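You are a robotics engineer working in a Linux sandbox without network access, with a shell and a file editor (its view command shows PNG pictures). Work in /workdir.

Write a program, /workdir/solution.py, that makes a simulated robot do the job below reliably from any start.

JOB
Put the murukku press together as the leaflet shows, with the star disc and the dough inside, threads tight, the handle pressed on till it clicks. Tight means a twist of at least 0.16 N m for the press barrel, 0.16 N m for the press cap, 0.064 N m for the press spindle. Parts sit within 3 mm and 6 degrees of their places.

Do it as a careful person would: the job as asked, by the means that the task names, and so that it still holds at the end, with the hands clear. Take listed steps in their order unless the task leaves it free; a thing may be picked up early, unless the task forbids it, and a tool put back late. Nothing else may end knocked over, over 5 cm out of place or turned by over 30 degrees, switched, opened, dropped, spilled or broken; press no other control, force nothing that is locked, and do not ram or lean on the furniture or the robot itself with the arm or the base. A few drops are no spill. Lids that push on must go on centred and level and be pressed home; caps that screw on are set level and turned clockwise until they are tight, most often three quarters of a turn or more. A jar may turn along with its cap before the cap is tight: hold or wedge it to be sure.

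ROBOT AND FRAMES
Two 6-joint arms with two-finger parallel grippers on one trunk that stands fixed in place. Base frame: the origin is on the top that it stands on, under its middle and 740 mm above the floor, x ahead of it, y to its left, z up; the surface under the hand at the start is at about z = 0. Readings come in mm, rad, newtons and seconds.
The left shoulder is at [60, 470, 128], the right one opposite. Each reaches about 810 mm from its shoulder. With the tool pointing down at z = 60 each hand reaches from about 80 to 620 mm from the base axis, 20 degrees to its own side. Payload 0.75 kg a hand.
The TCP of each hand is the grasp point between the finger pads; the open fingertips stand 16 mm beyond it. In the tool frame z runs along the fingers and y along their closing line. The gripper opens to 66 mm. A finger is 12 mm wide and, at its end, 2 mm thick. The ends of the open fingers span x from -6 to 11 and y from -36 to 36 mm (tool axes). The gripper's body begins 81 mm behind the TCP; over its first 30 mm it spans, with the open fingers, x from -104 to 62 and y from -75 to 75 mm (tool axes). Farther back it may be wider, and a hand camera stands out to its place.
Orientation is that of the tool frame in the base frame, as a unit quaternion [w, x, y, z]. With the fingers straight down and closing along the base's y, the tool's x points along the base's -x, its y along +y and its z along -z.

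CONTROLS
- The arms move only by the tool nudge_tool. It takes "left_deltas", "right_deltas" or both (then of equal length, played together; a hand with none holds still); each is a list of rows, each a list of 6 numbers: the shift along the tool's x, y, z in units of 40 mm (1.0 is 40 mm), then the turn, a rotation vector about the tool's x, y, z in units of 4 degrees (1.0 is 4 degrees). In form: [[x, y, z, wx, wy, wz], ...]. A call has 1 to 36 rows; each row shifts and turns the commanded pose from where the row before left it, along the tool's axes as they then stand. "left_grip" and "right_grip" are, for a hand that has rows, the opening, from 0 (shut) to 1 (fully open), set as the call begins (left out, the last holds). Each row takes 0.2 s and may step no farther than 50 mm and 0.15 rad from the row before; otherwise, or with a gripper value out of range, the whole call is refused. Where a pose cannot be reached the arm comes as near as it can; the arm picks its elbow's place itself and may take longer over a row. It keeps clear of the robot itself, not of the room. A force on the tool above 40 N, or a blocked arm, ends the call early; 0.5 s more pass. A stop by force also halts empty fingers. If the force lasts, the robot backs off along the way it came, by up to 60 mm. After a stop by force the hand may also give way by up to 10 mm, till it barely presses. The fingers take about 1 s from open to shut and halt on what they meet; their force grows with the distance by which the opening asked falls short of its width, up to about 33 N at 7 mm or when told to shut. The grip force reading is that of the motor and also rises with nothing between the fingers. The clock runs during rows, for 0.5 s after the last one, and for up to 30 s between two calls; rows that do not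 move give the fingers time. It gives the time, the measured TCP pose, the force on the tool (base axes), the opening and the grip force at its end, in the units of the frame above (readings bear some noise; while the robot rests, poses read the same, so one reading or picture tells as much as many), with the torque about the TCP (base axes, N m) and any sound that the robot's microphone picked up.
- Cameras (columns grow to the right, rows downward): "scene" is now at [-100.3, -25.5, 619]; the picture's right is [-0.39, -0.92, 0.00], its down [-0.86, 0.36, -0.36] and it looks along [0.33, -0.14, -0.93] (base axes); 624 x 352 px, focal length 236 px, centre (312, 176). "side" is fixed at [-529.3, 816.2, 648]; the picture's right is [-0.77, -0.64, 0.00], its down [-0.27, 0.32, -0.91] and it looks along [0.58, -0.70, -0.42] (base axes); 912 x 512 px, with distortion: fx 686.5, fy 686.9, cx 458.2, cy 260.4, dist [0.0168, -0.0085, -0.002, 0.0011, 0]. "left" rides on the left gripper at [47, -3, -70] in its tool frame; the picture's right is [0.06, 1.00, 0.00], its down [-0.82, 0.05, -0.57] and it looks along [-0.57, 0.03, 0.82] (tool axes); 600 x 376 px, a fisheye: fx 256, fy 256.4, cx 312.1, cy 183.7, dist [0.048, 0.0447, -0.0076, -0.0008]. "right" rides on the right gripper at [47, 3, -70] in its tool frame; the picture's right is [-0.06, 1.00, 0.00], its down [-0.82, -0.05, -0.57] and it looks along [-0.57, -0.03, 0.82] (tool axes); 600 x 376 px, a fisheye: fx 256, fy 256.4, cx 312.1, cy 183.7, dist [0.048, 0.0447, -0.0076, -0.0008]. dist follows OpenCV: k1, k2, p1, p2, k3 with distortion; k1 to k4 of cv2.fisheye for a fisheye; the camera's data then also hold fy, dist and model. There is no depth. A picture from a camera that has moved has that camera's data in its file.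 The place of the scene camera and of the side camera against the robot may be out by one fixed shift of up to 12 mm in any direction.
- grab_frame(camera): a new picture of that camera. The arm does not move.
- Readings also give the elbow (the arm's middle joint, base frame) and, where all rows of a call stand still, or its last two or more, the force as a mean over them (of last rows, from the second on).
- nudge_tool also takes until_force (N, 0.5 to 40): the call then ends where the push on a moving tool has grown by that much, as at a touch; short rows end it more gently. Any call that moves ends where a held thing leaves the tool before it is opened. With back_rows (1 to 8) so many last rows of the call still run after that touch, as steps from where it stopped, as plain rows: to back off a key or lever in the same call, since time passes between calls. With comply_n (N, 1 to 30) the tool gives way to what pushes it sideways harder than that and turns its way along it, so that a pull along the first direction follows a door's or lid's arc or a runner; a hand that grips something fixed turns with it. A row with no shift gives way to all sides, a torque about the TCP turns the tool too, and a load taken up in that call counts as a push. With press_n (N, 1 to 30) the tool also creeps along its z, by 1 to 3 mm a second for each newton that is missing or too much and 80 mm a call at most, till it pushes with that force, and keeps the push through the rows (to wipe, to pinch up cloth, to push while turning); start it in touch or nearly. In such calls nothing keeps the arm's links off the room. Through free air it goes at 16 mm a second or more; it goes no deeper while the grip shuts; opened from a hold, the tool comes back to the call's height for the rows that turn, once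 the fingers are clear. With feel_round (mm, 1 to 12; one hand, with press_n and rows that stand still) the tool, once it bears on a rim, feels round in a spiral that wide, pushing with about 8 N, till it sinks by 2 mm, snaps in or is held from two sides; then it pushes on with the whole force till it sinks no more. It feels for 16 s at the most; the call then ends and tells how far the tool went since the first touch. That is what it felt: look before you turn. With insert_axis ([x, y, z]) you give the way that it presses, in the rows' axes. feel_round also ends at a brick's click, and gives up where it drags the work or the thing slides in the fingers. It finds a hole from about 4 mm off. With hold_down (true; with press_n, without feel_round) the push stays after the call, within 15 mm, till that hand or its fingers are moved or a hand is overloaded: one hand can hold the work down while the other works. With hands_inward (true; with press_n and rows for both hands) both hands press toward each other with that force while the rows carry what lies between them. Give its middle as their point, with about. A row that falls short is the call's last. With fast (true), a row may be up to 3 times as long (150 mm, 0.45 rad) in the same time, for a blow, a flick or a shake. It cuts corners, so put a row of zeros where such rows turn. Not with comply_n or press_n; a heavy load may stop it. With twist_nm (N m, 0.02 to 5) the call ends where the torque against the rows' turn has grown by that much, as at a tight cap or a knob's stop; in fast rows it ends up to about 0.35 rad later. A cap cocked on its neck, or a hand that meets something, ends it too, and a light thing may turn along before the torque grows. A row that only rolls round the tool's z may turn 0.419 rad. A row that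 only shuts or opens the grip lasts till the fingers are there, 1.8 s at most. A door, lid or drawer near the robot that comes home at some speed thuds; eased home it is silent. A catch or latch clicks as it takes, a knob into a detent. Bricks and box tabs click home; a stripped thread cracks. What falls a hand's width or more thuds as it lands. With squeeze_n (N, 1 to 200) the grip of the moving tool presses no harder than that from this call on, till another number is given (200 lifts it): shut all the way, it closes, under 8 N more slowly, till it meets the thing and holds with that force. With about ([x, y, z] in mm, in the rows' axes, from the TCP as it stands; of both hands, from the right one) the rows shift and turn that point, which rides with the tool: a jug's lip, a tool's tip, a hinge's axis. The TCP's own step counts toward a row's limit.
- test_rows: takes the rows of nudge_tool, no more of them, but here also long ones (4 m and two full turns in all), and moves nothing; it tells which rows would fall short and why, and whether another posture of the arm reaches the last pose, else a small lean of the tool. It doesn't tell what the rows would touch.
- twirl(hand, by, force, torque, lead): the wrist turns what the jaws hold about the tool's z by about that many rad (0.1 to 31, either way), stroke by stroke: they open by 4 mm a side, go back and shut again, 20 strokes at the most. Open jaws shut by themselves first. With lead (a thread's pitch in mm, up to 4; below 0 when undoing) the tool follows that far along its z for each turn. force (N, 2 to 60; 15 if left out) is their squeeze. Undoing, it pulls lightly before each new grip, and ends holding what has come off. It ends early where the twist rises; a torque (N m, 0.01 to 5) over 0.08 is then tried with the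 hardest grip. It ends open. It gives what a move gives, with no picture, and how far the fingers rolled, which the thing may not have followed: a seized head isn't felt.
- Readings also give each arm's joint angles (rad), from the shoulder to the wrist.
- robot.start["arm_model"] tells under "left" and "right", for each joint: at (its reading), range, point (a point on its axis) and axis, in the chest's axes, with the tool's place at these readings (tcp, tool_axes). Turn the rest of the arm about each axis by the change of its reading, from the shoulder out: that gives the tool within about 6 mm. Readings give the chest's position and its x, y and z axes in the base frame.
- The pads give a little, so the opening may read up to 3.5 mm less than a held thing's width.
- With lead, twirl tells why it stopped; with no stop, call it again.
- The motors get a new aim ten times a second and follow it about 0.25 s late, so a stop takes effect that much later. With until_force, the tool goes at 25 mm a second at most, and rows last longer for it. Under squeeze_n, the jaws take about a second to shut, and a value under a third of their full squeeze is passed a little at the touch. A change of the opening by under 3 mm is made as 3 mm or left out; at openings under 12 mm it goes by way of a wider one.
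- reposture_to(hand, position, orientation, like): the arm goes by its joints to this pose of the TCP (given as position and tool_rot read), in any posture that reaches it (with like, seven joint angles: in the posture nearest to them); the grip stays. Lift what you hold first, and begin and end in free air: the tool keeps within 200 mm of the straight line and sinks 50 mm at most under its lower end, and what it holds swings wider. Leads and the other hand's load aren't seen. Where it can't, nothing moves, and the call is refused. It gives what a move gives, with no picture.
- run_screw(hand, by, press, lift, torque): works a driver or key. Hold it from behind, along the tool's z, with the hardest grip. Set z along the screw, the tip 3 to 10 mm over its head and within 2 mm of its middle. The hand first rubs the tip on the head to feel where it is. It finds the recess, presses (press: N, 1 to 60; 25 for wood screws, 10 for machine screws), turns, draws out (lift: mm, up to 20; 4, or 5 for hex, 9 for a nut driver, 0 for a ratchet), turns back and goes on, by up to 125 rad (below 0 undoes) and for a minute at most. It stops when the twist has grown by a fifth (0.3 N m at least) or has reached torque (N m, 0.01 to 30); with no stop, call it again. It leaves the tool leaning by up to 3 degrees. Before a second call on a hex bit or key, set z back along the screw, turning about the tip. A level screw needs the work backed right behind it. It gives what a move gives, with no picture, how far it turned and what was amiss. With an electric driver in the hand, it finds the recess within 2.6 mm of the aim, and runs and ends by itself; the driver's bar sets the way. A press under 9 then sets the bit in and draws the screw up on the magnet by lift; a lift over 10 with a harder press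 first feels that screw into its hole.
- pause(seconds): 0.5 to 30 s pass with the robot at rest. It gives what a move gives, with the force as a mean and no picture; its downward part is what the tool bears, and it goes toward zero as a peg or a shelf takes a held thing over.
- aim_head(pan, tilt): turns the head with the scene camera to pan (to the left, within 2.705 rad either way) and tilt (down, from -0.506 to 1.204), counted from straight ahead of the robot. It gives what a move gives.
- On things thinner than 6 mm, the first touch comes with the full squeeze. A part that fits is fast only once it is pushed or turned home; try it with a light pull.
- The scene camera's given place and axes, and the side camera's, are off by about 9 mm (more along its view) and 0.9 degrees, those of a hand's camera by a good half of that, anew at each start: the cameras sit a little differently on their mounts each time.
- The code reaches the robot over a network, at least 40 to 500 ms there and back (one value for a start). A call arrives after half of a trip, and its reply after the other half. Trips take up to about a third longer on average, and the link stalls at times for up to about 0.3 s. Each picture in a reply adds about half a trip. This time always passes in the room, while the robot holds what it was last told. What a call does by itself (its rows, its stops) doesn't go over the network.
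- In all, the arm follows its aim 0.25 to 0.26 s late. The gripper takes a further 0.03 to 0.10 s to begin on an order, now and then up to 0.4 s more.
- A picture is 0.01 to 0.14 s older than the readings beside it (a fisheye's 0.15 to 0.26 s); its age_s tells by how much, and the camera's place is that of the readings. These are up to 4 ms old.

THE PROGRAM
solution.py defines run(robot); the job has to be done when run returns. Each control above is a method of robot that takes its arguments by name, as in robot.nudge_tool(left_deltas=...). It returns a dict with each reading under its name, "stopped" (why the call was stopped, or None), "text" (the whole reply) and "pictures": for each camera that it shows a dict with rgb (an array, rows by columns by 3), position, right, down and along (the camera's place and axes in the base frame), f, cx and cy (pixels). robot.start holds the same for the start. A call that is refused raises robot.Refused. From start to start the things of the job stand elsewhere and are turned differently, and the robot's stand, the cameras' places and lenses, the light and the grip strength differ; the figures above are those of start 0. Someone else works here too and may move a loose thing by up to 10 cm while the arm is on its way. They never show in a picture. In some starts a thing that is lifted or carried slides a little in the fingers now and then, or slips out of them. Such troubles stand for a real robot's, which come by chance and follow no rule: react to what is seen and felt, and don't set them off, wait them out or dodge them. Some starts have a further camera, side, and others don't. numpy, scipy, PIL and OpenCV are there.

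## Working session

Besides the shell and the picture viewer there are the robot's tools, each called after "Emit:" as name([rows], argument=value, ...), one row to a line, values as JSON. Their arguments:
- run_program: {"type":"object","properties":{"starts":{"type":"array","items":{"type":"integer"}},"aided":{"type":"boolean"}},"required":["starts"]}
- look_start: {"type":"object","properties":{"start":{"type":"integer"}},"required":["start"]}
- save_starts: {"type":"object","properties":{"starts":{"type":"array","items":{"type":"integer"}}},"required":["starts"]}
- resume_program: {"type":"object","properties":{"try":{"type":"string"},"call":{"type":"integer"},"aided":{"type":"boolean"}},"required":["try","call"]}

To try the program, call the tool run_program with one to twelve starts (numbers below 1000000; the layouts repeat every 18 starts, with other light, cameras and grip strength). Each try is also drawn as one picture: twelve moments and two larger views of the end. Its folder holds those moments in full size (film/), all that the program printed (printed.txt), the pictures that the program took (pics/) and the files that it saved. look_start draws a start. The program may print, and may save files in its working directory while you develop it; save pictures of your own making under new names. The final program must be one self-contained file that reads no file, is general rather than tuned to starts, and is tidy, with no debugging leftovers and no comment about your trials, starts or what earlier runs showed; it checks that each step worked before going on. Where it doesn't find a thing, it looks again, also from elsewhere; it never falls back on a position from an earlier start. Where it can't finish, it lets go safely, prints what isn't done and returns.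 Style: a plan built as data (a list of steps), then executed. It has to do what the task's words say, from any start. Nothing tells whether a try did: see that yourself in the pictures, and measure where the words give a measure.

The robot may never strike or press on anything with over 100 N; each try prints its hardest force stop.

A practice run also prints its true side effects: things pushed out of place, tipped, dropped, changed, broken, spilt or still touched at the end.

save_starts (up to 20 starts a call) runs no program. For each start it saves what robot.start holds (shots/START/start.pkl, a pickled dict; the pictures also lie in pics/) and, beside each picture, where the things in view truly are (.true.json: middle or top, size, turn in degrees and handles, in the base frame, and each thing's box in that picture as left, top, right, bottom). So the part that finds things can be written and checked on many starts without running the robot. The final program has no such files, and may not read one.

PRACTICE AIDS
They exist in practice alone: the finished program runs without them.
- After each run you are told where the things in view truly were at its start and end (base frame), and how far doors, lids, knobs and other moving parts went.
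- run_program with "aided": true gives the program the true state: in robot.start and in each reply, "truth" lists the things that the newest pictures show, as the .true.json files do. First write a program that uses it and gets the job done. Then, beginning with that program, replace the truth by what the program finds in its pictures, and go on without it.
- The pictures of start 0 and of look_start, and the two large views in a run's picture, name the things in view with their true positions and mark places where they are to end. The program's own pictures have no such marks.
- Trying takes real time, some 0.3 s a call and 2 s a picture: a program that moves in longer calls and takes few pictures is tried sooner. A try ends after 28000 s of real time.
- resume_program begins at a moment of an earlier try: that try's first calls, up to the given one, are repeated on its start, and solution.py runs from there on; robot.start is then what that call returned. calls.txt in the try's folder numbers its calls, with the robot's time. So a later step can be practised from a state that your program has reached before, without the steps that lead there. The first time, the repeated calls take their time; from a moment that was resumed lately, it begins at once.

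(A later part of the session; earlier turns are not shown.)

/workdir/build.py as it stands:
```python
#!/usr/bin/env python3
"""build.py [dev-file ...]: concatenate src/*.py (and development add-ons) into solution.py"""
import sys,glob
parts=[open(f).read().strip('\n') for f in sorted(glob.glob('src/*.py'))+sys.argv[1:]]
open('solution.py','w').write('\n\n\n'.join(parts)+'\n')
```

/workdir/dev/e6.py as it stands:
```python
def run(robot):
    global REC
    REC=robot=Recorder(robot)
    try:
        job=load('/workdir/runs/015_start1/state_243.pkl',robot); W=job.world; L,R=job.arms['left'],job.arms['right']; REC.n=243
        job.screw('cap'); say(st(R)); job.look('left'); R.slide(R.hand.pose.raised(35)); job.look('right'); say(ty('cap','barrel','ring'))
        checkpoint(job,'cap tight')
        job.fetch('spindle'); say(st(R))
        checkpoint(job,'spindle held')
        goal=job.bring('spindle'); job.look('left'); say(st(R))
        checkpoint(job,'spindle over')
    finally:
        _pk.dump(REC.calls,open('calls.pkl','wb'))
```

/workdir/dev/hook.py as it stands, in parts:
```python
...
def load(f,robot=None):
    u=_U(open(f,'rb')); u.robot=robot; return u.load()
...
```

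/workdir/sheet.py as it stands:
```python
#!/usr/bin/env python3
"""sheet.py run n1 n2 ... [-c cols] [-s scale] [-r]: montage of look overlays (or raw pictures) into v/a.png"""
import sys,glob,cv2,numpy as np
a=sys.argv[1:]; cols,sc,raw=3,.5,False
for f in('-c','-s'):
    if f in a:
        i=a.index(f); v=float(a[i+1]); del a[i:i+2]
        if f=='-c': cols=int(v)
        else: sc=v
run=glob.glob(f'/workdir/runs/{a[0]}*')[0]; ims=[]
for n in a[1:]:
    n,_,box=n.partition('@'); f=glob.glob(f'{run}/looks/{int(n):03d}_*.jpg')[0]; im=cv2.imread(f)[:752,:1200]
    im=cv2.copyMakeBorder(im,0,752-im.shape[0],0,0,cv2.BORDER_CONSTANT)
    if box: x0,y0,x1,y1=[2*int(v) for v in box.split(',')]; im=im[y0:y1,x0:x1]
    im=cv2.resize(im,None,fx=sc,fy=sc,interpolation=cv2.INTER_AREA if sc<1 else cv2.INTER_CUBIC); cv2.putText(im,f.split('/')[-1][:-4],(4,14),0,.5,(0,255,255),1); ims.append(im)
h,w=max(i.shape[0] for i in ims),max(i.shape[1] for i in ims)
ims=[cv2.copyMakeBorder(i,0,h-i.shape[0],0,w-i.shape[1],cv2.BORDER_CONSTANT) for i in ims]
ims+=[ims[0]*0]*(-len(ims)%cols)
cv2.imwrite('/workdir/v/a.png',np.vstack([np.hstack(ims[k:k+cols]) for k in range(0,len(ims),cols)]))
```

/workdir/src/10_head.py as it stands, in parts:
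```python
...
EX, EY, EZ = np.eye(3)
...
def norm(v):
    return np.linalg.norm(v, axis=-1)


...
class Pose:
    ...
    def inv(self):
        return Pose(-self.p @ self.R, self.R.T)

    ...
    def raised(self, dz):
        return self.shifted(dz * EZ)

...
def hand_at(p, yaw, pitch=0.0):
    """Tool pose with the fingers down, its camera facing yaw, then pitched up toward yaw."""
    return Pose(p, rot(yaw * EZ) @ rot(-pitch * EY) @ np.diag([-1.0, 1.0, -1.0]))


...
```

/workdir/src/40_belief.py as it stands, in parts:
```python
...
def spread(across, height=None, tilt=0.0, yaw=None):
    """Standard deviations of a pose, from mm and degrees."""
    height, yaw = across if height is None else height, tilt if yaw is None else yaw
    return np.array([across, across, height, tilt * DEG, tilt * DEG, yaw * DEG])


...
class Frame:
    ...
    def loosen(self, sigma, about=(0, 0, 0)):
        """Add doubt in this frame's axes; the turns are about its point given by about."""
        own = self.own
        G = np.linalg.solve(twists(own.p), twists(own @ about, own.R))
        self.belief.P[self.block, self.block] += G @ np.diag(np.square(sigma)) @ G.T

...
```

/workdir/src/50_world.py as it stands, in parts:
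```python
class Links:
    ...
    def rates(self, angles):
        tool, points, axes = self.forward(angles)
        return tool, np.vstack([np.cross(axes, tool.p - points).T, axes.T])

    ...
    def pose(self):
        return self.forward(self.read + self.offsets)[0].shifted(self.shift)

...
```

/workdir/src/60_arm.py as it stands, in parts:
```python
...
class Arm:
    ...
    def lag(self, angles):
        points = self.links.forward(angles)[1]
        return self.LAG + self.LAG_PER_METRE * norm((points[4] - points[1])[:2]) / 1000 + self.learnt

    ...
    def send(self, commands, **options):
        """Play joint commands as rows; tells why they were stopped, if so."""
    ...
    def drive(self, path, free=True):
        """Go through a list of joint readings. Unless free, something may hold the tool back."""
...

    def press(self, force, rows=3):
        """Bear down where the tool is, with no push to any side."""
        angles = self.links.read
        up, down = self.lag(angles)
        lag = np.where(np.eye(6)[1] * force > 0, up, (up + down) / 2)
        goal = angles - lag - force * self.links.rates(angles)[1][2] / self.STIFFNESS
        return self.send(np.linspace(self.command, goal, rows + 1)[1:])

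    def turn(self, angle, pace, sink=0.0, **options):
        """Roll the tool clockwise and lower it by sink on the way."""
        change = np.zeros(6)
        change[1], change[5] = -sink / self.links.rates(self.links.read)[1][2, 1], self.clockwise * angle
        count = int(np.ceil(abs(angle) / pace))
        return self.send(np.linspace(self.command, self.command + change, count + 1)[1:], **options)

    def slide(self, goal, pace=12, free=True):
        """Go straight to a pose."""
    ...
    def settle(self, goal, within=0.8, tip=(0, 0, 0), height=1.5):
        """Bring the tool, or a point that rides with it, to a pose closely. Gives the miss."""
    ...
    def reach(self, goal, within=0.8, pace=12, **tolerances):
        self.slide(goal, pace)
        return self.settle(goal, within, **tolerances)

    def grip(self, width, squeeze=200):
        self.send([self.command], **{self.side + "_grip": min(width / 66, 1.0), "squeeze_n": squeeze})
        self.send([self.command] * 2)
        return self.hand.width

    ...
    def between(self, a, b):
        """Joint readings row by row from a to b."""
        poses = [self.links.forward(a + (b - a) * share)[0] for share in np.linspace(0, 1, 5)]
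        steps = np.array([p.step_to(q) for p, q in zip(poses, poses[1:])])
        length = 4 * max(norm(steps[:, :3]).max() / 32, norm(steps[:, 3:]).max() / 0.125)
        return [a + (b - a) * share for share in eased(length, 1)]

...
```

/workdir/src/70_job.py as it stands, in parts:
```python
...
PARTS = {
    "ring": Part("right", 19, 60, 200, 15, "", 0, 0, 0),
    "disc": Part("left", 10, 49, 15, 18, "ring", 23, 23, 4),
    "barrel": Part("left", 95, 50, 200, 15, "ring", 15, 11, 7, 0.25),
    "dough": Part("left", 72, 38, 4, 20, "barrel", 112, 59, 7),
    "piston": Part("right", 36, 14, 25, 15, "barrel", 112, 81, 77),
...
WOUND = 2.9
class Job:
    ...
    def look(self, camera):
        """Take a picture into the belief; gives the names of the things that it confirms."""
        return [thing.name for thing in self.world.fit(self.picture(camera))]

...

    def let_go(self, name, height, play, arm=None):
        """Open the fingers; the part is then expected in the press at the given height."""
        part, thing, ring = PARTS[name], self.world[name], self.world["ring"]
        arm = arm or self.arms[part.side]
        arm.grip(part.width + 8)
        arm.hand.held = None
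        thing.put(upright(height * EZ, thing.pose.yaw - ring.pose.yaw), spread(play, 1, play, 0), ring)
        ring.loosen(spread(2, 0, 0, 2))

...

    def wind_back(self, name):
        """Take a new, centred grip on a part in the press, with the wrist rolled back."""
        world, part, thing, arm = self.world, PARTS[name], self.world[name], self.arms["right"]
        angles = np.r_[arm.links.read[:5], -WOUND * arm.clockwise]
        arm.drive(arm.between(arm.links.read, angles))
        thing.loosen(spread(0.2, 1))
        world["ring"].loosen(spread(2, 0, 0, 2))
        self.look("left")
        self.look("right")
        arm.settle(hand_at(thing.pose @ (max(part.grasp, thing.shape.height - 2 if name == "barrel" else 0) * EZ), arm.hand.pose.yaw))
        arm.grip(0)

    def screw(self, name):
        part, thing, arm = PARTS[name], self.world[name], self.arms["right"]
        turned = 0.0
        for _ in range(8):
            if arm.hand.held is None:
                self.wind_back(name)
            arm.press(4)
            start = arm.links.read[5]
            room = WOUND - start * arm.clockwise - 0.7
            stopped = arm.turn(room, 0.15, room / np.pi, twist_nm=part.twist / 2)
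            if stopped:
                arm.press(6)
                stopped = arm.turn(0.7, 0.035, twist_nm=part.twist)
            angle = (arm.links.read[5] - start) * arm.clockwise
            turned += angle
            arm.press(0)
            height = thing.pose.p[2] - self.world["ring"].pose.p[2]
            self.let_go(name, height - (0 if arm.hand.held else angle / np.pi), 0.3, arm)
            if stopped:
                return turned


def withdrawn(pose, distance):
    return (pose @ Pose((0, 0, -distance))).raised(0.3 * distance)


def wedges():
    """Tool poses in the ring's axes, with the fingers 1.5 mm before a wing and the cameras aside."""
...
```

Emit:
resume_program(try="015_start1", call=243, aided=true)

```text
start 1: the program crashed; ended at 549 s after 46 calls; force stops 0; side effects: mp cap is still touched; picture: runs/016_start1/film.png
truly, at the start (base frame, mm): press foot ring middle [113.0, -11.0, 12.0], turned -106.0 degrees; star disc middle [30.0, 237.0, 28.0], turned -95.0 degrees; roll of dough middle [325.0, 175.0, 40.0], turned -81.0 degrees; press piston middle [40.0, -187.0, 16.0], turned -79.0 degrees; press barrel middle [223.0, 17.0, 53.0], turned -96.0 degrees; press cap middle [67.0, -269.0, 13.0], turned -88.0 degrees; press spindle middle [159.0, -195.0, 63.0], turned -78.0 degrees; press handle middle [183.0, -308.0, 28.0], turned -78.0 degrees; murukku press leaflet middle [416.0, -160.0, 133.0], turned -96.0 degrees; steel saucer middle [325.0, 175.0, 6.0], turned -81.0 degrees; spindle holder middle [175.0, -268.0, 19.0], turned -78.0 degrees; ribbon disc middle [23.0, 154.0, 28.0], turned -95.0 degrees; disc holder middle [30.0, 237.0, 13.0], turned -95.0 degrees; fine-hole disc middle [37.0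, 319.0, 28.0], turned -95.0 degrees
truly, at the end (base frame, mm): press foot ring middle [98.0, -6.0, 26.0], turned -108.0 degrees; star disc middle [101.0, -6.0, 20.0], turned -44.0 degrees; roll of dough middle [81.0, -4.0, 50.0], turned -100.0 degrees; press piston middle [55.0, -6.0, 94.0], turned -88.0 degrees; press barrel middle [73.0, -6.0, 66.0], turned -108.0 degrees; press cap middle [42.0, -6.0, 116.0], turned 145.0 degrees; press spindle middle [159.0, -195.0, 63.0], turned -78.0 degrees; press handle middle [183.0, -308.0, 28.0], turned -78.0 degrees; ribbon disc middle [23.0, 154.0, 28.0], turned -95.0 degrees; steel saucer middle [325.0, 175.0, 6.0], turned -81.0 degrees; disc holder middle [30.0, 237.0, 13.0], turned -95.0 degrees; spindle holder middle [175.0, -268.0, 19.0], turned -78.0 degrees; fine-hole disc middle [37.0, 319.0, 28.0], turned -95.0 degrees; murukku press leaflet middle [416.0, -160.0, 133.0], turned -96.0 degrees
ached as far as the arm can: row 4 (row 4: the arm would meet the robot's body; short by 5.0 mm and 0.017 rad)
   [282] right hand out of reach, approached as far as the arm can: row 1 (row 1: the arm would meet the robot's body; short by 6.0 mm and 0.017 rad)
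   [283] right hand out of reach, approached as far as the arm can: row 1 (row 1: the arm would meet the robot's body; short by 5.0 mm and 0.017 rad)
   [284] right hand out of reach, approached as far as the arm can: row 1 (row 1: the arm would meet the robot's body; short by 5.0 mm and 0.017 rad)
@286 wind_back cap  est[  0.   -0.  102.3] t0.2 own[  0.    0.  102.3] | cap@286 [42, -8] yaw139 z84 t32 ring@286 [98, -9] yaw-112 z-12 t32
   [287] right hand out of reach, approached as far as the arm can: row 1 (row 1: the arm would meet the robot's body; short by 10.0 mm and 0.017 rad)
   [288] right hand out of reach, approached as far as the arm can: row 7 (row 7: the arm would meet the robot's body; short by 0.0 mm and 0.07 rad)
REFUSED nudge_tool row 1 steps farther than a row can; nothing moved
Traceback (most recent call last):
  File "solution.py", line 1531, in run
    job.screw('cap'); say(st(R)); job.look('left'); R.slide(R.hand.pose.raised(35)); job.look('right'); say(ty('cap','barrel','ring'))
    ~~~~~~~~~^^^^^^^
  File "solution.py", line 1518, in g
    r=f(self,*a,**k); n=a[0] if a and isinstance(a[0],str) else None; W=self.world
  File "solution.py", line 1421, in screw
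    arm.press(0)
    ~~~~~~~~~^^^
  File "solution.py", line 1078, in press
    return self.send(np.linspace(self.command, goal, rows + 1)[1:])
           ~~~~~~~~~^^^^^^^^^^^^^^^^^^^^^^^^^^^^^^^^^^^^^^^^^^^^^^^
  File "solution.py", line 1017, in send
    self.reply = self.robot.nudge_tool(**{self.side + "_deltas": rows[first:first + 36]}, **options)
                 ~~~~~~~~~~~~~~~~~~~~~^^^^^^^^^^^^^^^^^^^^^^^^^^^^^^^^^^^^^^^^^^^^^^^^^^^^^^^^^^^^^^
  File "solution.py", line 1472, in f
    try: r=getattr(s.real,name)(**k)
           ~~~~~~~~~~~~~~~~~~~~^^^^^
Refused: row 1 steps farther than a row can; nothing moved
```

```bash
cd /workdir && cut -c1-330 runs/016_start1/calls.log
```

```text
244 nudge_tool {'right_deltas': 3} t=440.6 position=[106.2, -17.0, 125.2] force=[0.8, -1.5, 4.8] torque=[0.05, -0.04, -0.03] width=57.8 gripper_force=30.5 
245 nudge_tool {'right_deltas': 16, 'twist_nm': 0.12} t=445.6 position=[106.9, -15.8, 123.9] force=[1.8, 1.0, 3.8] torque=[-0.37, 0.21, 0.03] width=57.8 gripper_force=30.3 
246 nudge_tool {'right_deltas': 3} t=446.8 position=[106.8, -16.2, 124.0] force=[-0.4, -2.7, -7.0] torque=[0.08, -0.01, 0.03] width=57.5 gripper_force=30.0 
247 nudge_tool {'right_deltas': 1, 'right_grip': 0.98, 'squeeze_n': 200} t=447.8 position=[107.1, -13.8, 126.2] force=[0.9, 1.6, -0.7] torque=[0.0, 0.04, -0.02] width=64.6 gripper_force=0.1 
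248 nudge_tool {'right_deltas': 2} t=448.8 position=[107.1, -13.8, 126.2] force=[0.5, 0.2, -0.5] torque=[-0.06, 0.0, 0.0] width=64.6 gripper_force=0.1 
249 nudge_tool {'right_deltas': 36} t=456.6 position=[109.6, -14.1, 126.5] force=[2.0, 0.2, 0.4] torque=[0.04, -0.03, -0.09] width=64.9 gripper_force=0.6 
250 nudge_tool {'right_deltas': 33} t=463.8 position=[107.8, -13.1, 132.3] force=[0.3, -3.0, -0.3] torque=[0.06, 0.0, -0.01] width=64.6 gripper_force=0.0 
251 grab_frame {'camera': 'left'} t=None  
   LOOK looks/251_left d=[0. 0. 0.][0. 0. 0.]  MISS ['ring']
252 grab_frame {'camera': 'right'} t=None  
   LOOK looks/252_right d=[ 0.  -0.1  0. ][ 0. -0. -0.] spinH:1.00 MISS ['ring', 'cap']
253 nudge_tool {'right_deltas': 7} t=466.3 position=[106.0, -16.9, 126.9] force=[0.1, -1.6, -1.6] torque=[0.02, -0.01, -0.02] width=64.6 gripper_force=0.1 
254 nudge_tool {'right_deltas': 5} t=467.9 position=[106.9, -16.6, 126.5] force=[-0.1, -1.6, -1.2] torque=[0.03, 0.04, 0.02] width=64.6 gripper_force=0.1 
255 nudge_tool {'right_deltas': 1, 'right_grip': 0.0, 'squeeze_n': 200} t=469.4 position=[107.6, -16.4, 126.3] force=[-0.4, -1.4, -0.5] torque=[0.02, 0.0, 0.0] width=0.0 gripper_force=25.7 
256 nudge_tool {'right_deltas': 2} t=470.4 position=[107.6, -16.4, 126.3] force=[1.0, -0.4, -1.0] torque=[0.05, 0.03, 0.01] width=0.0 gripper_force=25.1 
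>>> wind_back cap  est[  0.   -0.  105.5] t0.2 own[  0.    0.  105.5] | cap@256 [44, 20] yaw-156 z83 t33 ring@256 [102, 14] yaw-83 z-9 t33
257 nudge_tool {'right_deltas': 3} t=471.6 position=[107.7, -16.2, 124.3] force=[0.4, -1.5, -0.2] torque=[0.0, 0.0, 0.06] width=0.0 gripper_force=25.5 
258 nudge_tool {'right_deltas': 35, 'twist_nm': 0.12} t=479.2 position=[107.7, -16.3, 121.7] force=[-0.8, -0.9, -0.5] torque=[0.04, -0.03, 0.0] width=0.0 gripper_force=25.9 
259 nudge_tool {'right_deltas': 3} t=480.4 position=[107.5, -16.3, 124.3] force=[-0.3, -2.3, -1.5] torque=[0.0, 0.02, 0.05] width=0.0 gripper_force=25.9 
260 nudge_tool {'right_deltas': 1, 'right_grip': 0.98, 'squeeze_n': 200} t=482.1 position=[107.9, -15.5, 123.9] force=[1.0, -1.1, -0.2] torque=[0.06, -0.02, 0.02] width=64.6 gripper_force=0.1 
261 nudge_tool {'right_deltas': 2} t=483.1 position=[107.9, -15.5, 123.9] force=[0.8, -0.4, -1.2] torque=[0.02, 0.04, 0.03] width=64.6 gripper_force=0.0 
262 nudge_tool {'right_deltas': 36} t=490.9 position=[107.8, -15.2, 124.9] force=[-0.6, -0.7, -0.8] torque=[0.01, 0.03, -0.01] width=64.6 gripper_force=0.1 
263 nudge_tool {'right_deltas': 33} t=498.1 position=[108.3, -13.5, 126.9] force=[-0.8, -0.5, -1.1] torque=[-0.04, 0.01, -0.01] width=64.6 gripper_force=0.0 
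264 grab_frame {'camera': 'left'} t=None  
   LOOK looks/264_left d=[0. 0. 0.][0. 0. 0.]  MISS ['ring']
265 grab_frame {'camera': 'right'} t=None  
   LOOK looks/265_right d=[-0.1 -0.1 -0. ][ 0.   0.  -0.1] spinH:1.00 MISS ['ring', 'cap']
266 nudge_tool {'right_deltas': 6} t=500.4 position=[106.5, -14.7, 128.1] force=[0.0, -0.5, 0.0] torque=[-0.02, -0.01, -0.01] width=64.6 gripper_force=0.0 
267 nudge_tool {'right_deltas': 6} t=502.2 position=[106.6, -17.0, 125.0] force=[0.0, -0.5, -0.8] torque=[-0.01, 0.03, -0.04] width=64.6 gripper_force=0.1 
268 nudge_tool {'right_deltas': 1, 'right_grip': 0.0, 'squeeze_n': 200} t=503.8 position=[106.6, -17.0, 125.0] force=[0.3, -0.7, -0.5] torque=[0.03, 0.01, -0.06] width=0.0 gripper_force=26.1 
269 nudge_tool {'right_deltas': 2} t=504.8 position=[106.6, -17.0, 125.0] force=[-0.4, -0.6, -2.1] torque=[0.01, 0.0, -0.01] width=0.0 gripper_force=25.9 
>>> wind_back cap  est[ -0.    0.  103.9] t0.2 own[  0.    0.  103.9] | cap@269 [45, 20] yaw-157 z83 t33 ring@269 [102, 14] yaw-83 z-9 t33
270 nudge_tool {'right_deltas': 3} t=506.1 position=[106.6, -18.3, 123.2] force=[0.3, -2.3, -0.3] torque=[-0.02, -0.02, 0.03] width=0.0 gripper_force=25.7 
271 nudge_tool {'right_deltas': 35, 'twist_nm': 0.12} t=513.7 position=[106.8, -17.7, 121.1] force=[0.5, 0.7, 1.0] torque=[-0.04, -0.03, 0.05] width=0.0 gripper_force=26.0 
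272 nudge_tool {'right_deltas': 3} t=514.9 position=[106.3, -18.9, 122.7] force=[-0.6, -0.6, -1.0] torque=[0.04, 0.04, 0.04] width=0.0 gripper_force=25.6 
273 nudge_tool {'right_deltas': 1, 'right_grip': 0.98, 'squeeze_n': 200} t=516.5 position=[106.4, -18.7, 124.1] force=[-0.5, -1.5, -1.1] torque=[0.03, -0.02, 0.0] width=65.3 gripper_force=0.0 
274 nudge_tool {'right_deltas': 2} t=517.5 position=[106.4, -18.7, 124.1] force=[0.1, -1.4, -1.8] torque=[0.0, 0.02, -0.03] width=65.3 gripper_force=0.1 
275 nudge_tool {'right_deltas': 36} t=525.3 position=[107.4, -18.1, 124.0] force=[0.3, -1.5, -0.6] torque=[0.03, 0.02, -0.01] width=65.3 gripper_force=0.1 
276 nudge_tool {'right_deltas': 33} t=532.5 position=[112.1, -17.1, 125.5] force=[1.7, -0.3, -1.9] torque=[-0.02, -0.02, -0.05] width=64.9 gripper_force=0.0 
277 grab_frame {'camera': 'left'} t=None  
   LOOK looks/277_left d=[0. 0. 0.][0. 0. 0.]  MISS ['ring']
278 grab_frame {'camera': 'right'} t=None  
   LOOK looks/278_right d=[ 0.3 -0.1 -0.1][ 0.  -0.1 -0.1] ring:0.41[,-6.3,-3.6,-13.5] spinH:1.00 MISS ['cap']
279 nudge_tool {'right_deltas': 11} t=535.8 position=[109.8, -16.1, 127.5] force=[5.6, -0.8, -1.2] torque=[-0.03, -0.03, -0.03] width=64.6 gripper_force=0.1 
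280 nudge_tool {'right_deltas': 10} t=538.4 position=[109.3, -15.6, 127.9] force=[11.1, -1.1, 1.2] torque=[0.01, 0.13, -0.13] width=63.9 gripper_force=0.0 
281 nudge_tool {'right_deltas': 10} t=539.8 position=[109.0, -15.9, 127.9] force=[15.0, 0.4, 6.3] torque=[0.1, 0.18, -0.18] width=63.2 gripper_force=0.0 right hand out of reach, approached as far as the arm can: row 4 (row 4: the arm would meet the robot's body; short by 5.0 mm and 0.017 rad)
282 nudge_tool {'right_deltas': 10} t=540.6 position=[109.0, -15.9, 127.9] force=[14.9, 0.8, 6.9] torque=[0.06, 0.2, -0.18] width=63.2 gripper_force=0.0 right hand out of reach, approached as far as the arm can: row 1 (row 1: the arm would meet the robot's body; short by 6.0 mm and 0.017 rad)
283 nudge_tool {'right_deltas': 10} t=541.4 position=[109.0, -15.9, 127.9] force=[14.4, 1.3, 6.7] torque=[0.04, 0.14, -0.2] width=63.2 gripper_force=0.1 right hand out of reach, approached as far as the arm can: row 1 (row 1: the arm would meet the robot's body; short by 5.0 mm and 0.017 rad)
284 nudge_tool {'right_deltas': 10} t=542.2 position=[109.0, -15.9, 127.9] force=[15.0, 0.5, 6.4] torque=[0.08, 0.16, -0.2] width=63.2 gripper_force=0.0 right hand out of reach, approached as far as the arm can: row 1 (row 1: the arm would meet the robot's body; short by 5.0 mm and 0.017 rad)
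285 nudge_tool {'right_deltas': 1, 'right_grip': 0.0, 'squeeze_n': 200} t=543.6 position=[78.7, -15.4, 127.1] force=[6.3, 1.4, 7.6] torque=[-0.09, -0.06, -0.02] width=0.0 gripper_force=23.6 
286 nudge_tool {'right_deltas': 2} t=544.6 position=[78.7, -15.4, 127.1] force=[5.7, 0.8, 6.3] torque=[-0.06, -0.02, -0.01] width=0.0 gripper_force=23.4 
>>> wind_back cap  est[  0.   -0.  102.3] t0.2 own[  0.    0.  102.3] | cap@286 [42, -8] yaw139 z84 t32 ring@286 [98, -9] yaw-112 z-12 t32
287 nudge_tool {'right_deltas': 3} t=545.4 position=[78.7, -15.4, 127.1] force=[6.8, 2.2, 6.5] torque=[-0.09, -0.03, 0.0] width=0.0 gripper_force=23.8 right hand out of reach, approached as far as the arm can: row 1 (row 1: the arm would meet the robot's body; short by 10.0 mm and 0.017 rad)
288 nudge_tool {'right_deltas': 34, 'twist_nm': 0.12} t=548.6 position=[79.3, -16.4, 126.7] force=[7.5, 1.0, 5.9] torque=[0.01, -0.05, 0.01] width=0.0 gripper_force=23.7 right hand out of reach, approached as far as the arm can: row 7 (row 7: the arm would meet the robot's body; short by 0.0 mm and 0.07 rad)
REFUSED nudge_tool row 1 steps farther than a row can; nothing moved
```

View /workdir/runs/016_start1/film.png

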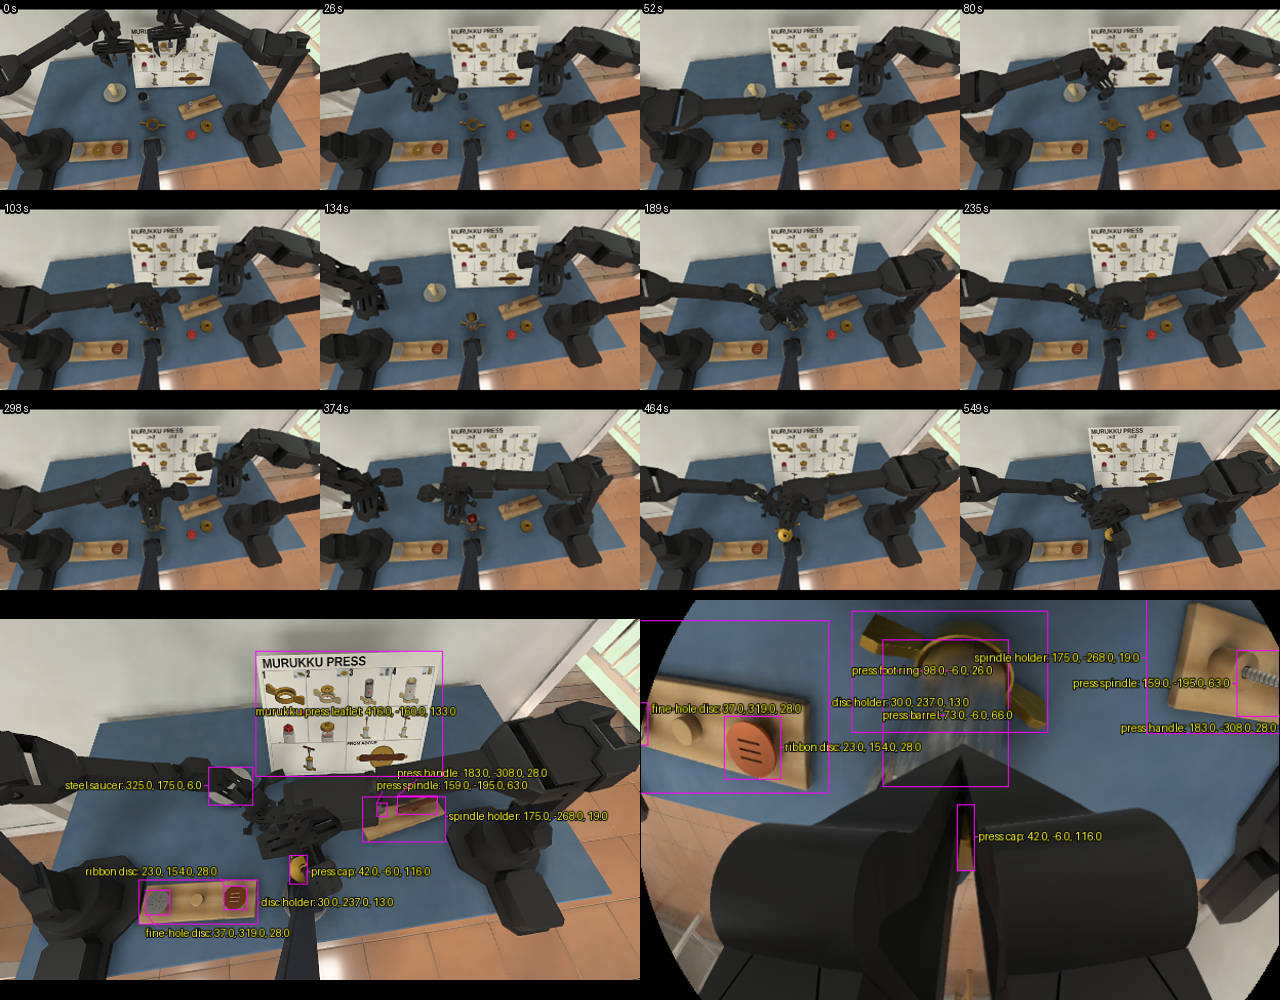

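```bash
cd /workdir && python3 - <<'E'
import pickle
for n,name,k,r in pickle.load(open('runs/016_start1/calls.pkl','rb'))[:12]:
    if 'left_position' in r: print(n,name,'L',r['left_position'],r['left_force'],'R',r['right_position'],r['right_force'],r['right_torque'],r['right_joint angles'])
E
python3 sheet.py 015_start1 243 239 -c 2 -s .5; cp v/a.png v/b.png; python3 sheet.py 016_start1 251 252 -c 2 -s .5; python3 -c "
import cv2,numpy as np
cv2.imwrite('v/a.png',np.vstack([cv2.imread('v/b.png'),cv2.imread('v/a.png')]))"; ls runs/016_start1/film; grep -n "left" runs/015_start1/calls.log | tail -12 | cut -c1-200
```

```text
244 nudge_tool L [151.8, 34.6, 26.1] [-0.5, 0.2, 0.0] R [106.2, -17.0, 125.2] [0.8, -1.5, 4.8] [0.05, -0.04, -0.03] [1.454, 0.354, 0.0, 1.431, 0.037, 1.346, -0.119]
245 nudge_tool L [151.8, 34.6, 26.1] [-0.7, 0.8, 0.4] R [106.9, -15.8, 123.9] [1.8, 1.0, 3.8] [-0.37, 0.21, 0.03] [1.454, 0.361, 0.0, 1.424, 0.033, 1.346, 2.196]
246 nudge_tool L [151.8, 34.6, 26.1] [-0.8, 1.4, -0.1] R [106.8, -16.2, 124.0] [-0.4, -2.7, -7.0] [0.08, -0.01, 0.03] [1.454, 0.361, 0.0, 1.424, 0.033, 1.349, 2.199]
247 nudge_tool L [151.8, 34.5, 26.2] [-0.7, 1.6, 0.1] R [107.1, -13.8, 126.2] [0.9, 1.6, -0.7] [0.0, 0.04, -0.02] [1.454, 0.361, 0.0, 1.417, 0.033, 1.346, 2.199]
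248 nudge_tool L [151.8, 34.5, 26.2] [-1.2, 0.9, 0.1] R [107.1, -13.8, 126.2] [0.5, 0.2, -0.5] [-0.06, 0.0, 0.0] [1.454, 0.361, 0.0, 1.417, 0.033, 1.346, 2.199]
249 nudge_tool L [151.8, 34.5, 26.2] [-0.4, 1.6, 0.2] R [109.6, -14.1, 126.5] [2.0, 0.2, 0.4] [0.04, -0.03, -0.09] [1.449, 0.361, 0.0, 1.415, 0.031, 1.349, -0.703]
250 nudge_tool L [151.8, 34.5, 26.2] [-1.1, 1.7, 0.5] R [107.8, -13.1, 132.3] [0.3, -3.0, -0.3] [0.06, 0.0, -0.01] [1.45, 0.354, 0.0, 1.408, 0.037, 1.356, -2.899]
253 nudge_tool L [151.8, 34.5, 26.2] [-0.4, 1.4, 0.2] R [106.0, -16.9, 126.9] [0.1, -1.6, -1.6] [0.02, -0.01, -0.02] [1.452, 0.372, 0.0, 1.398, 0.042, 1.388, -2.899]
254 nudge_tool L [151.8, 34.5, 26.2] [-1.2, 0.1, 0.8] R [106.9, -16.6, 126.5] [-0.1, -1.6, -1.2] [0.03, 0.04, 0.02] [1.452, 0.372, 0.0, 1.4, 0.038, 1.382, -2.902]
255 nudge_tool L [151.8, 34.5, 26.2] [0.2, 1.5, 0.5] R [107.6, -16.4, 126.3] [-0.4, -1.4, -0.5] [0.02, 0.0, 0.0] [1.452, 0.372, 0.0, 1.4, 0.035, 1.382, -2.902]
00_0s.png
01_26s.png
02_52s.png
03_80s.png
04_103s.png
05_134s.png
06_189s.png
07_235s.png
08_298s.png
09_374s.png
10_464s.png
11_549s.png
277:   LOOK looks/206_left d=[-0.3 -0.8 -0.2][-0. -0.  0.] barr:0.78[,3.2,2.4,-2.3] ring:0.79[2.9,2.2,0.5] MISS []
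278:207 nudge_tool {'left_deltas': 8} t=383.1 position=[162.2, 43.4, 39.6] force=[-0.1, 1.6, -1.7] torque=[-0.04, 0.03, -0.03] width=0.0 gripper_force=2.3 
279:208 nudge_tool {'left_deltas': 5} t=384.7 position=[161.3, 42.5, 41.2] force=[-0.1, 0.3, -0.6] torque=[-0.01, -0.05, 0.03] width=0.0 gripper_force=2.3 
280:209 nudge_tool {'left_deltas': 5} t=386.3 position=[161.2, 43.6, 40.7] force=[-0.2, 1.0, -0.7] torque=[-0.03, 0.01, -0.02] width=0.0 gripper_force=3.0 
281:210 nudge_tool {'left_deltas': 5} t=387.9 position=[161.0, 42.7, 41.4] force=[0.6, -1.5, -0.8] torque=[0.03, -0.01, 0.01] width=0.0 gripper_force=2.4 
282:211 nudge_tool {'left_deltas': 5} t=389.5 position=[160.9, 42.5, 41.6] force=[1.0, 0.1, 0.2] torque=[0.03, 0.0, 0.0] width=0.0 gripper_force=2.7 
283:212 nudge_tool {'left_deltas': 5} t=391.1 position=[160.8, 43.3, 40.9] force=[-0.5, 0.3, -0.5] torque=[-0.04, 0.02, -0.01] width=0.0 gripper_force=2.6 
284:213 nudge_tool {'left_deltas': 5} t=392.7 position=[161.0, 42.5, 41.5] force=[1.0, -1.3, -0.4] torque=[0.03, 0.0, -0.03] width=0.0 gripper_force=2.5 
285:214 grab_frame {'camera': 'left'} t=None  
286:   LOOK looks/214_left d=[0.3 0.1 0.2][-0.  -0.1 -0. ] ring:0.75[2.7,2.1,0.5] MISS []
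287:215 nudge_tool {'left_deltas': 10} t=395.5 position=[152.6, 34.4, 25.5] force=[-1.1, 1.1, -0.2] torque=[-0.02, -0.03, 0.04] width=0.0 gripper_force=2.3 
288:216 nudge_tool {'left_deltas': 5} t=397.1 position=[151.8, 34.7, 26.1] force=[-0.1, 0.3, -0.7] torque=[0.04, -0.05, 0.01] width=0.0 gripper_force=2.9 
```

View /workdir/v/a.png

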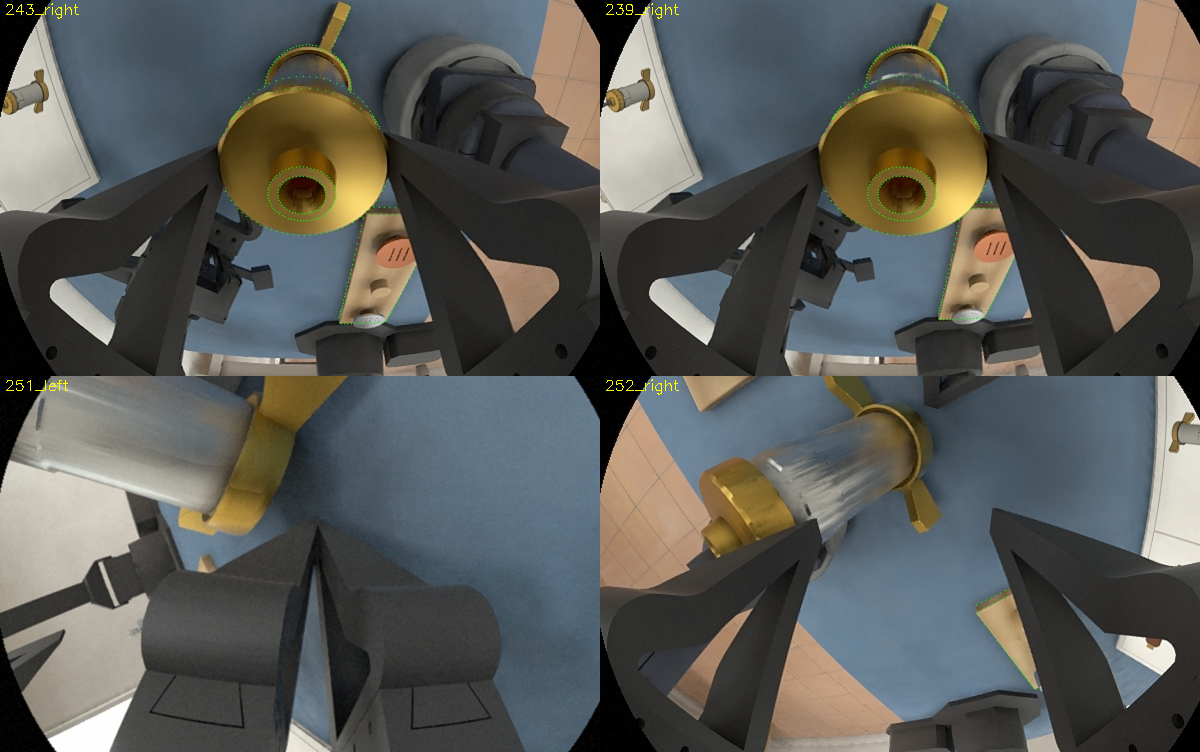

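```bash
cd /workdir && python3 - <<'E'
import re
s=open('src/60_arm.py').read()
old=s[s.index('    def press(self'):s.index('    def turn(self')]
new='''    def press(self, force, rows=3):
        """Bear down where the tool is, with no push to any side."""
        angles = self.links.read
        (up, down), J = self.lag(angles), self.links.rates(angles)[1]
        wrench = np.r_[self.reply[self.side + "_force"], 1000 * np.array(self.reply[self.side + "_torque"])]
        goal = angles - (up + down) / 2
        goal[1:3] = (self.command + wrench @ J / self.STIFFNESS)[1:3]
        goal[1] += (force > 0) * (down - up)[1] / 2
        goal -= force * J[2] / self.STIFFNESS
        rows = max(rows, int(norm(goal - self.command) / 0.03))
        return self.send([*np.linspace(self.command, goal, rows + 1)[1:], goal, goal])

'''
s=s.replace(old,new)
open('src/60_arm.py','w').write(s)
s=open('src/70_job.py').read()
old=s[s.index('    def wind_back(self'):s.index('def withdrawn')]
new='''    def wind_back(self, name):
        """Take a new, centred grip on a part in the press, with the wrist rolled back."""
        world, part, thing, arm = self.world, PARTS[name], self.world[name], self.arms["right"]
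        angles = np.r_[arm.links.read[:5], -WOUND * arm.clockwise]
        arm.drive(arm.between(arm.links.read, angles))
        thing.loosen(spread(0.2, 1))
        world["ring"].loosen(spread(2, 0, 0, 2))
        self.look("left")
        self.look("right")
        yaw = arm.hand.pose.yaw
        arm.settle(hand_at(thing.pose @ ((part.grasp + 22) * EZ), yaw), 1.2, height=3)
        self.look("right")
        arm.reach(hand_at(thing.pose @ (part.grasp * EZ), yaw), pace=6)
        arm.grip(0)

    def screw(self, name):
        part, thing, arm = PARTS[name], self.world[name], self.arms["right"]
        turned = 0.0
        for _ in range(8):
            if arm.hand.held is None:
                self.wind_back(name)
            arm.press(4)
            start = arm.links.read[5]
            room = WOUND - start * arm.clockwise - 0.7
            stopped = arm.turn(room, 0.15, room / np.pi, twist_nm=part.twist / 2)
            if stopped:
                arm.press(6)
                stopped = arm.turn(0.7, 0.035, twist_nm=part.twist)
            angle = (arm.links.read[5] - start) * arm.clockwise
            turned += angle
            arm.press(0)
            height = (self.world["ring"].pose.inv() @ thing.pose).p[2]
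            self.let_go(name, height - (0 if arm.hand.held else angle / np.pi), 0.3, arm, 66)
            arm.slide(arm.hand.pose.raised(22), 6)
            if stopped:
                return turned


'''
s=s.replace(old,new).replace("def let_go(self, name, height, play, arm=None):","def let_go(self, name, height, play, arm=None, width=None):").replace("arm.grip(part.width + 8)","arm.grip(width or part.width + 8)")
open('src/70_job.py','w').write(s)
E
./build.py dev/hook.py dev/e6.py
```

```text
(no output)
```

Emit:
resume_program(try="015_start1", call=243, aided=true)

```text
start 1: the program ran to its end; ended at 602 s after 77 calls; force stops 0; side effects: mp spindle is still touched; mp ring is still touched; picture: runs/017_start1/film.png
truly, at the start (base frame, mm): press foot ring middle [113.0, -11.0, 12.0], turned -106.0 degrees; star disc middle [30.0, 237.0, 28.0], turned -95.0 degrees; roll of dough middle [325.0, 175.0, 40.0], turned -81.0 degrees; press piston middle [40.0, -187.0, 16.0], turned -79.0 degrees; press barrel middle [223.0, 17.0, 53.0], turned -96.0 degrees; press cap middle [67.0, -269.0, 13.0], turned -88.0 degrees; press spindle middle [159.0, -195.0, 63.0], turned -78.0 degrees; press handle middle [183.0, -308.0, 28.0], turned -78.0 degrees; murukku press leaflet middle [416.0, -160.0, 133.0], turned -96.0 degrees; steel saucer middle [325.0, 175.0, 6.0], turned -81.0 degrees; spindle holder middle [175.0, -268.0, 19.0], turned -78.0 degrees; ribbon disc middle [23.0, 154.0, 28.0], turned -95.0 degrees; disc holder middle [30.0, 237.0, 13.0], turned -95.0 degrees; fine-hole disc middle [37.0, 319.0, 28.0], turned -95.0 degrees
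truly, at the end (base frame, mm): press foot ring middle [103.0, -10.0, 12.0], turned -125.0 degrees; press piston middle [104.0, -9.0, 93.0], turned -98.0 degrees; press barrel middle [103.0, -10.0, 60.0], turned -125.0 degrees; press cap middle [103.0, -10.0, 115.0], turned -86.0 degrees; press spindle middle [104.0, -9.0, 184.0], turned 105.0 degrees; press handle middle [183.0, -308.0, 28.0], turned -78.0 degrees; ribbon disc middle [23.0, 154.0, 28.0], turned -95.0 degrees; steel saucer middle [325.0, 175.0, 6.0], turned -81.0 degrees; disc holder middle [30.0, 237.0, 13.0], turned -95.0 degrees; spindle holder middle [175.0, -268.0, 19.0], turned -78.0 degrees; fine-hole disc middle [37.0, 319.0, 28.0], turned -95.0 degrees; murukku press leaflet middle [416.0, -160.0, 133.0], turned -96.0 degrees
@259 wind_back cap  est[ -0.2   0.1 104.2] t0.3 own[ -0.2   0.1 104.2] | cap@259 [107, -12] yaw146 z106 t0 ring@259 [107, -12] yaw-115 z0 t0
@279 wind_back cap  est[  0.   -0.1 102.7] t0.2 own[  0.   -0.1 102.7] | cap@279 [105, -11] yaw-146 z104 t0 ring@279 [105, -11] yaw-120 z0 t0
   [281] stopped in row 34 (right hand): the torque grew by the amount asked; the commanded pose is now the measured one
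   [283] stopped in row 7 (right hand): the torque grew by the amount asked; the commanded pose is now the measured one
@287 screw cap 12.66038969022749 est[  0.    0.  101.1] t0.2 own[  0.    0.  101.1] | cap@287 [103, -10] yaw-86 z102 t0 ring@287 [103, -10] yaw-125 z0 t0
@287 p=[106.9  -7.8 147.9] roll=2.34 F=[0.0, 2.1, 0.7] Tz=-0.02 w=66.0
@290 cap@290 [103, -10] yaw-86 z102 t0 barr@290 [103, -10] yaw-125 z7 t0 ring@290 [103, -10] yaw-125 z0 t0
@290 CHECKPOINT cap tight /workdir/runs/017_start1
@308 fetch spindle  est[-119.7 -153.7   48.8] t0.6 own[-0.1  1.7 86.8] | spin@308 [161, -196] yaw-78 z51 t1 ring@308 [103, -10] yaw-125 z0 t0
@308 p=[ 164.5 -193.8  136.3] roll=0.16 F=[0.6, 0.3, -0.6] Tz=0.01 w=20.4
@308 CHECKPOINT spindle held /workdir/runs/017_start1
@319 bring spindle  est[  0.1  -0.2 129.3] t0.2 own[ 0.7  1.8 86.7] | spin@319 [104, -10] yaw105 z133 t1 ring@319 [103, -10] yaw-125 z0 t0
@320 p=[107.3  -7.1 216.5] roll=-2.79 F=[0.1, 1.8, -1.0] Tz=0.02 w=20.4
@320 CHECKPOINT spindle over /workdir/runs/017_start1
```

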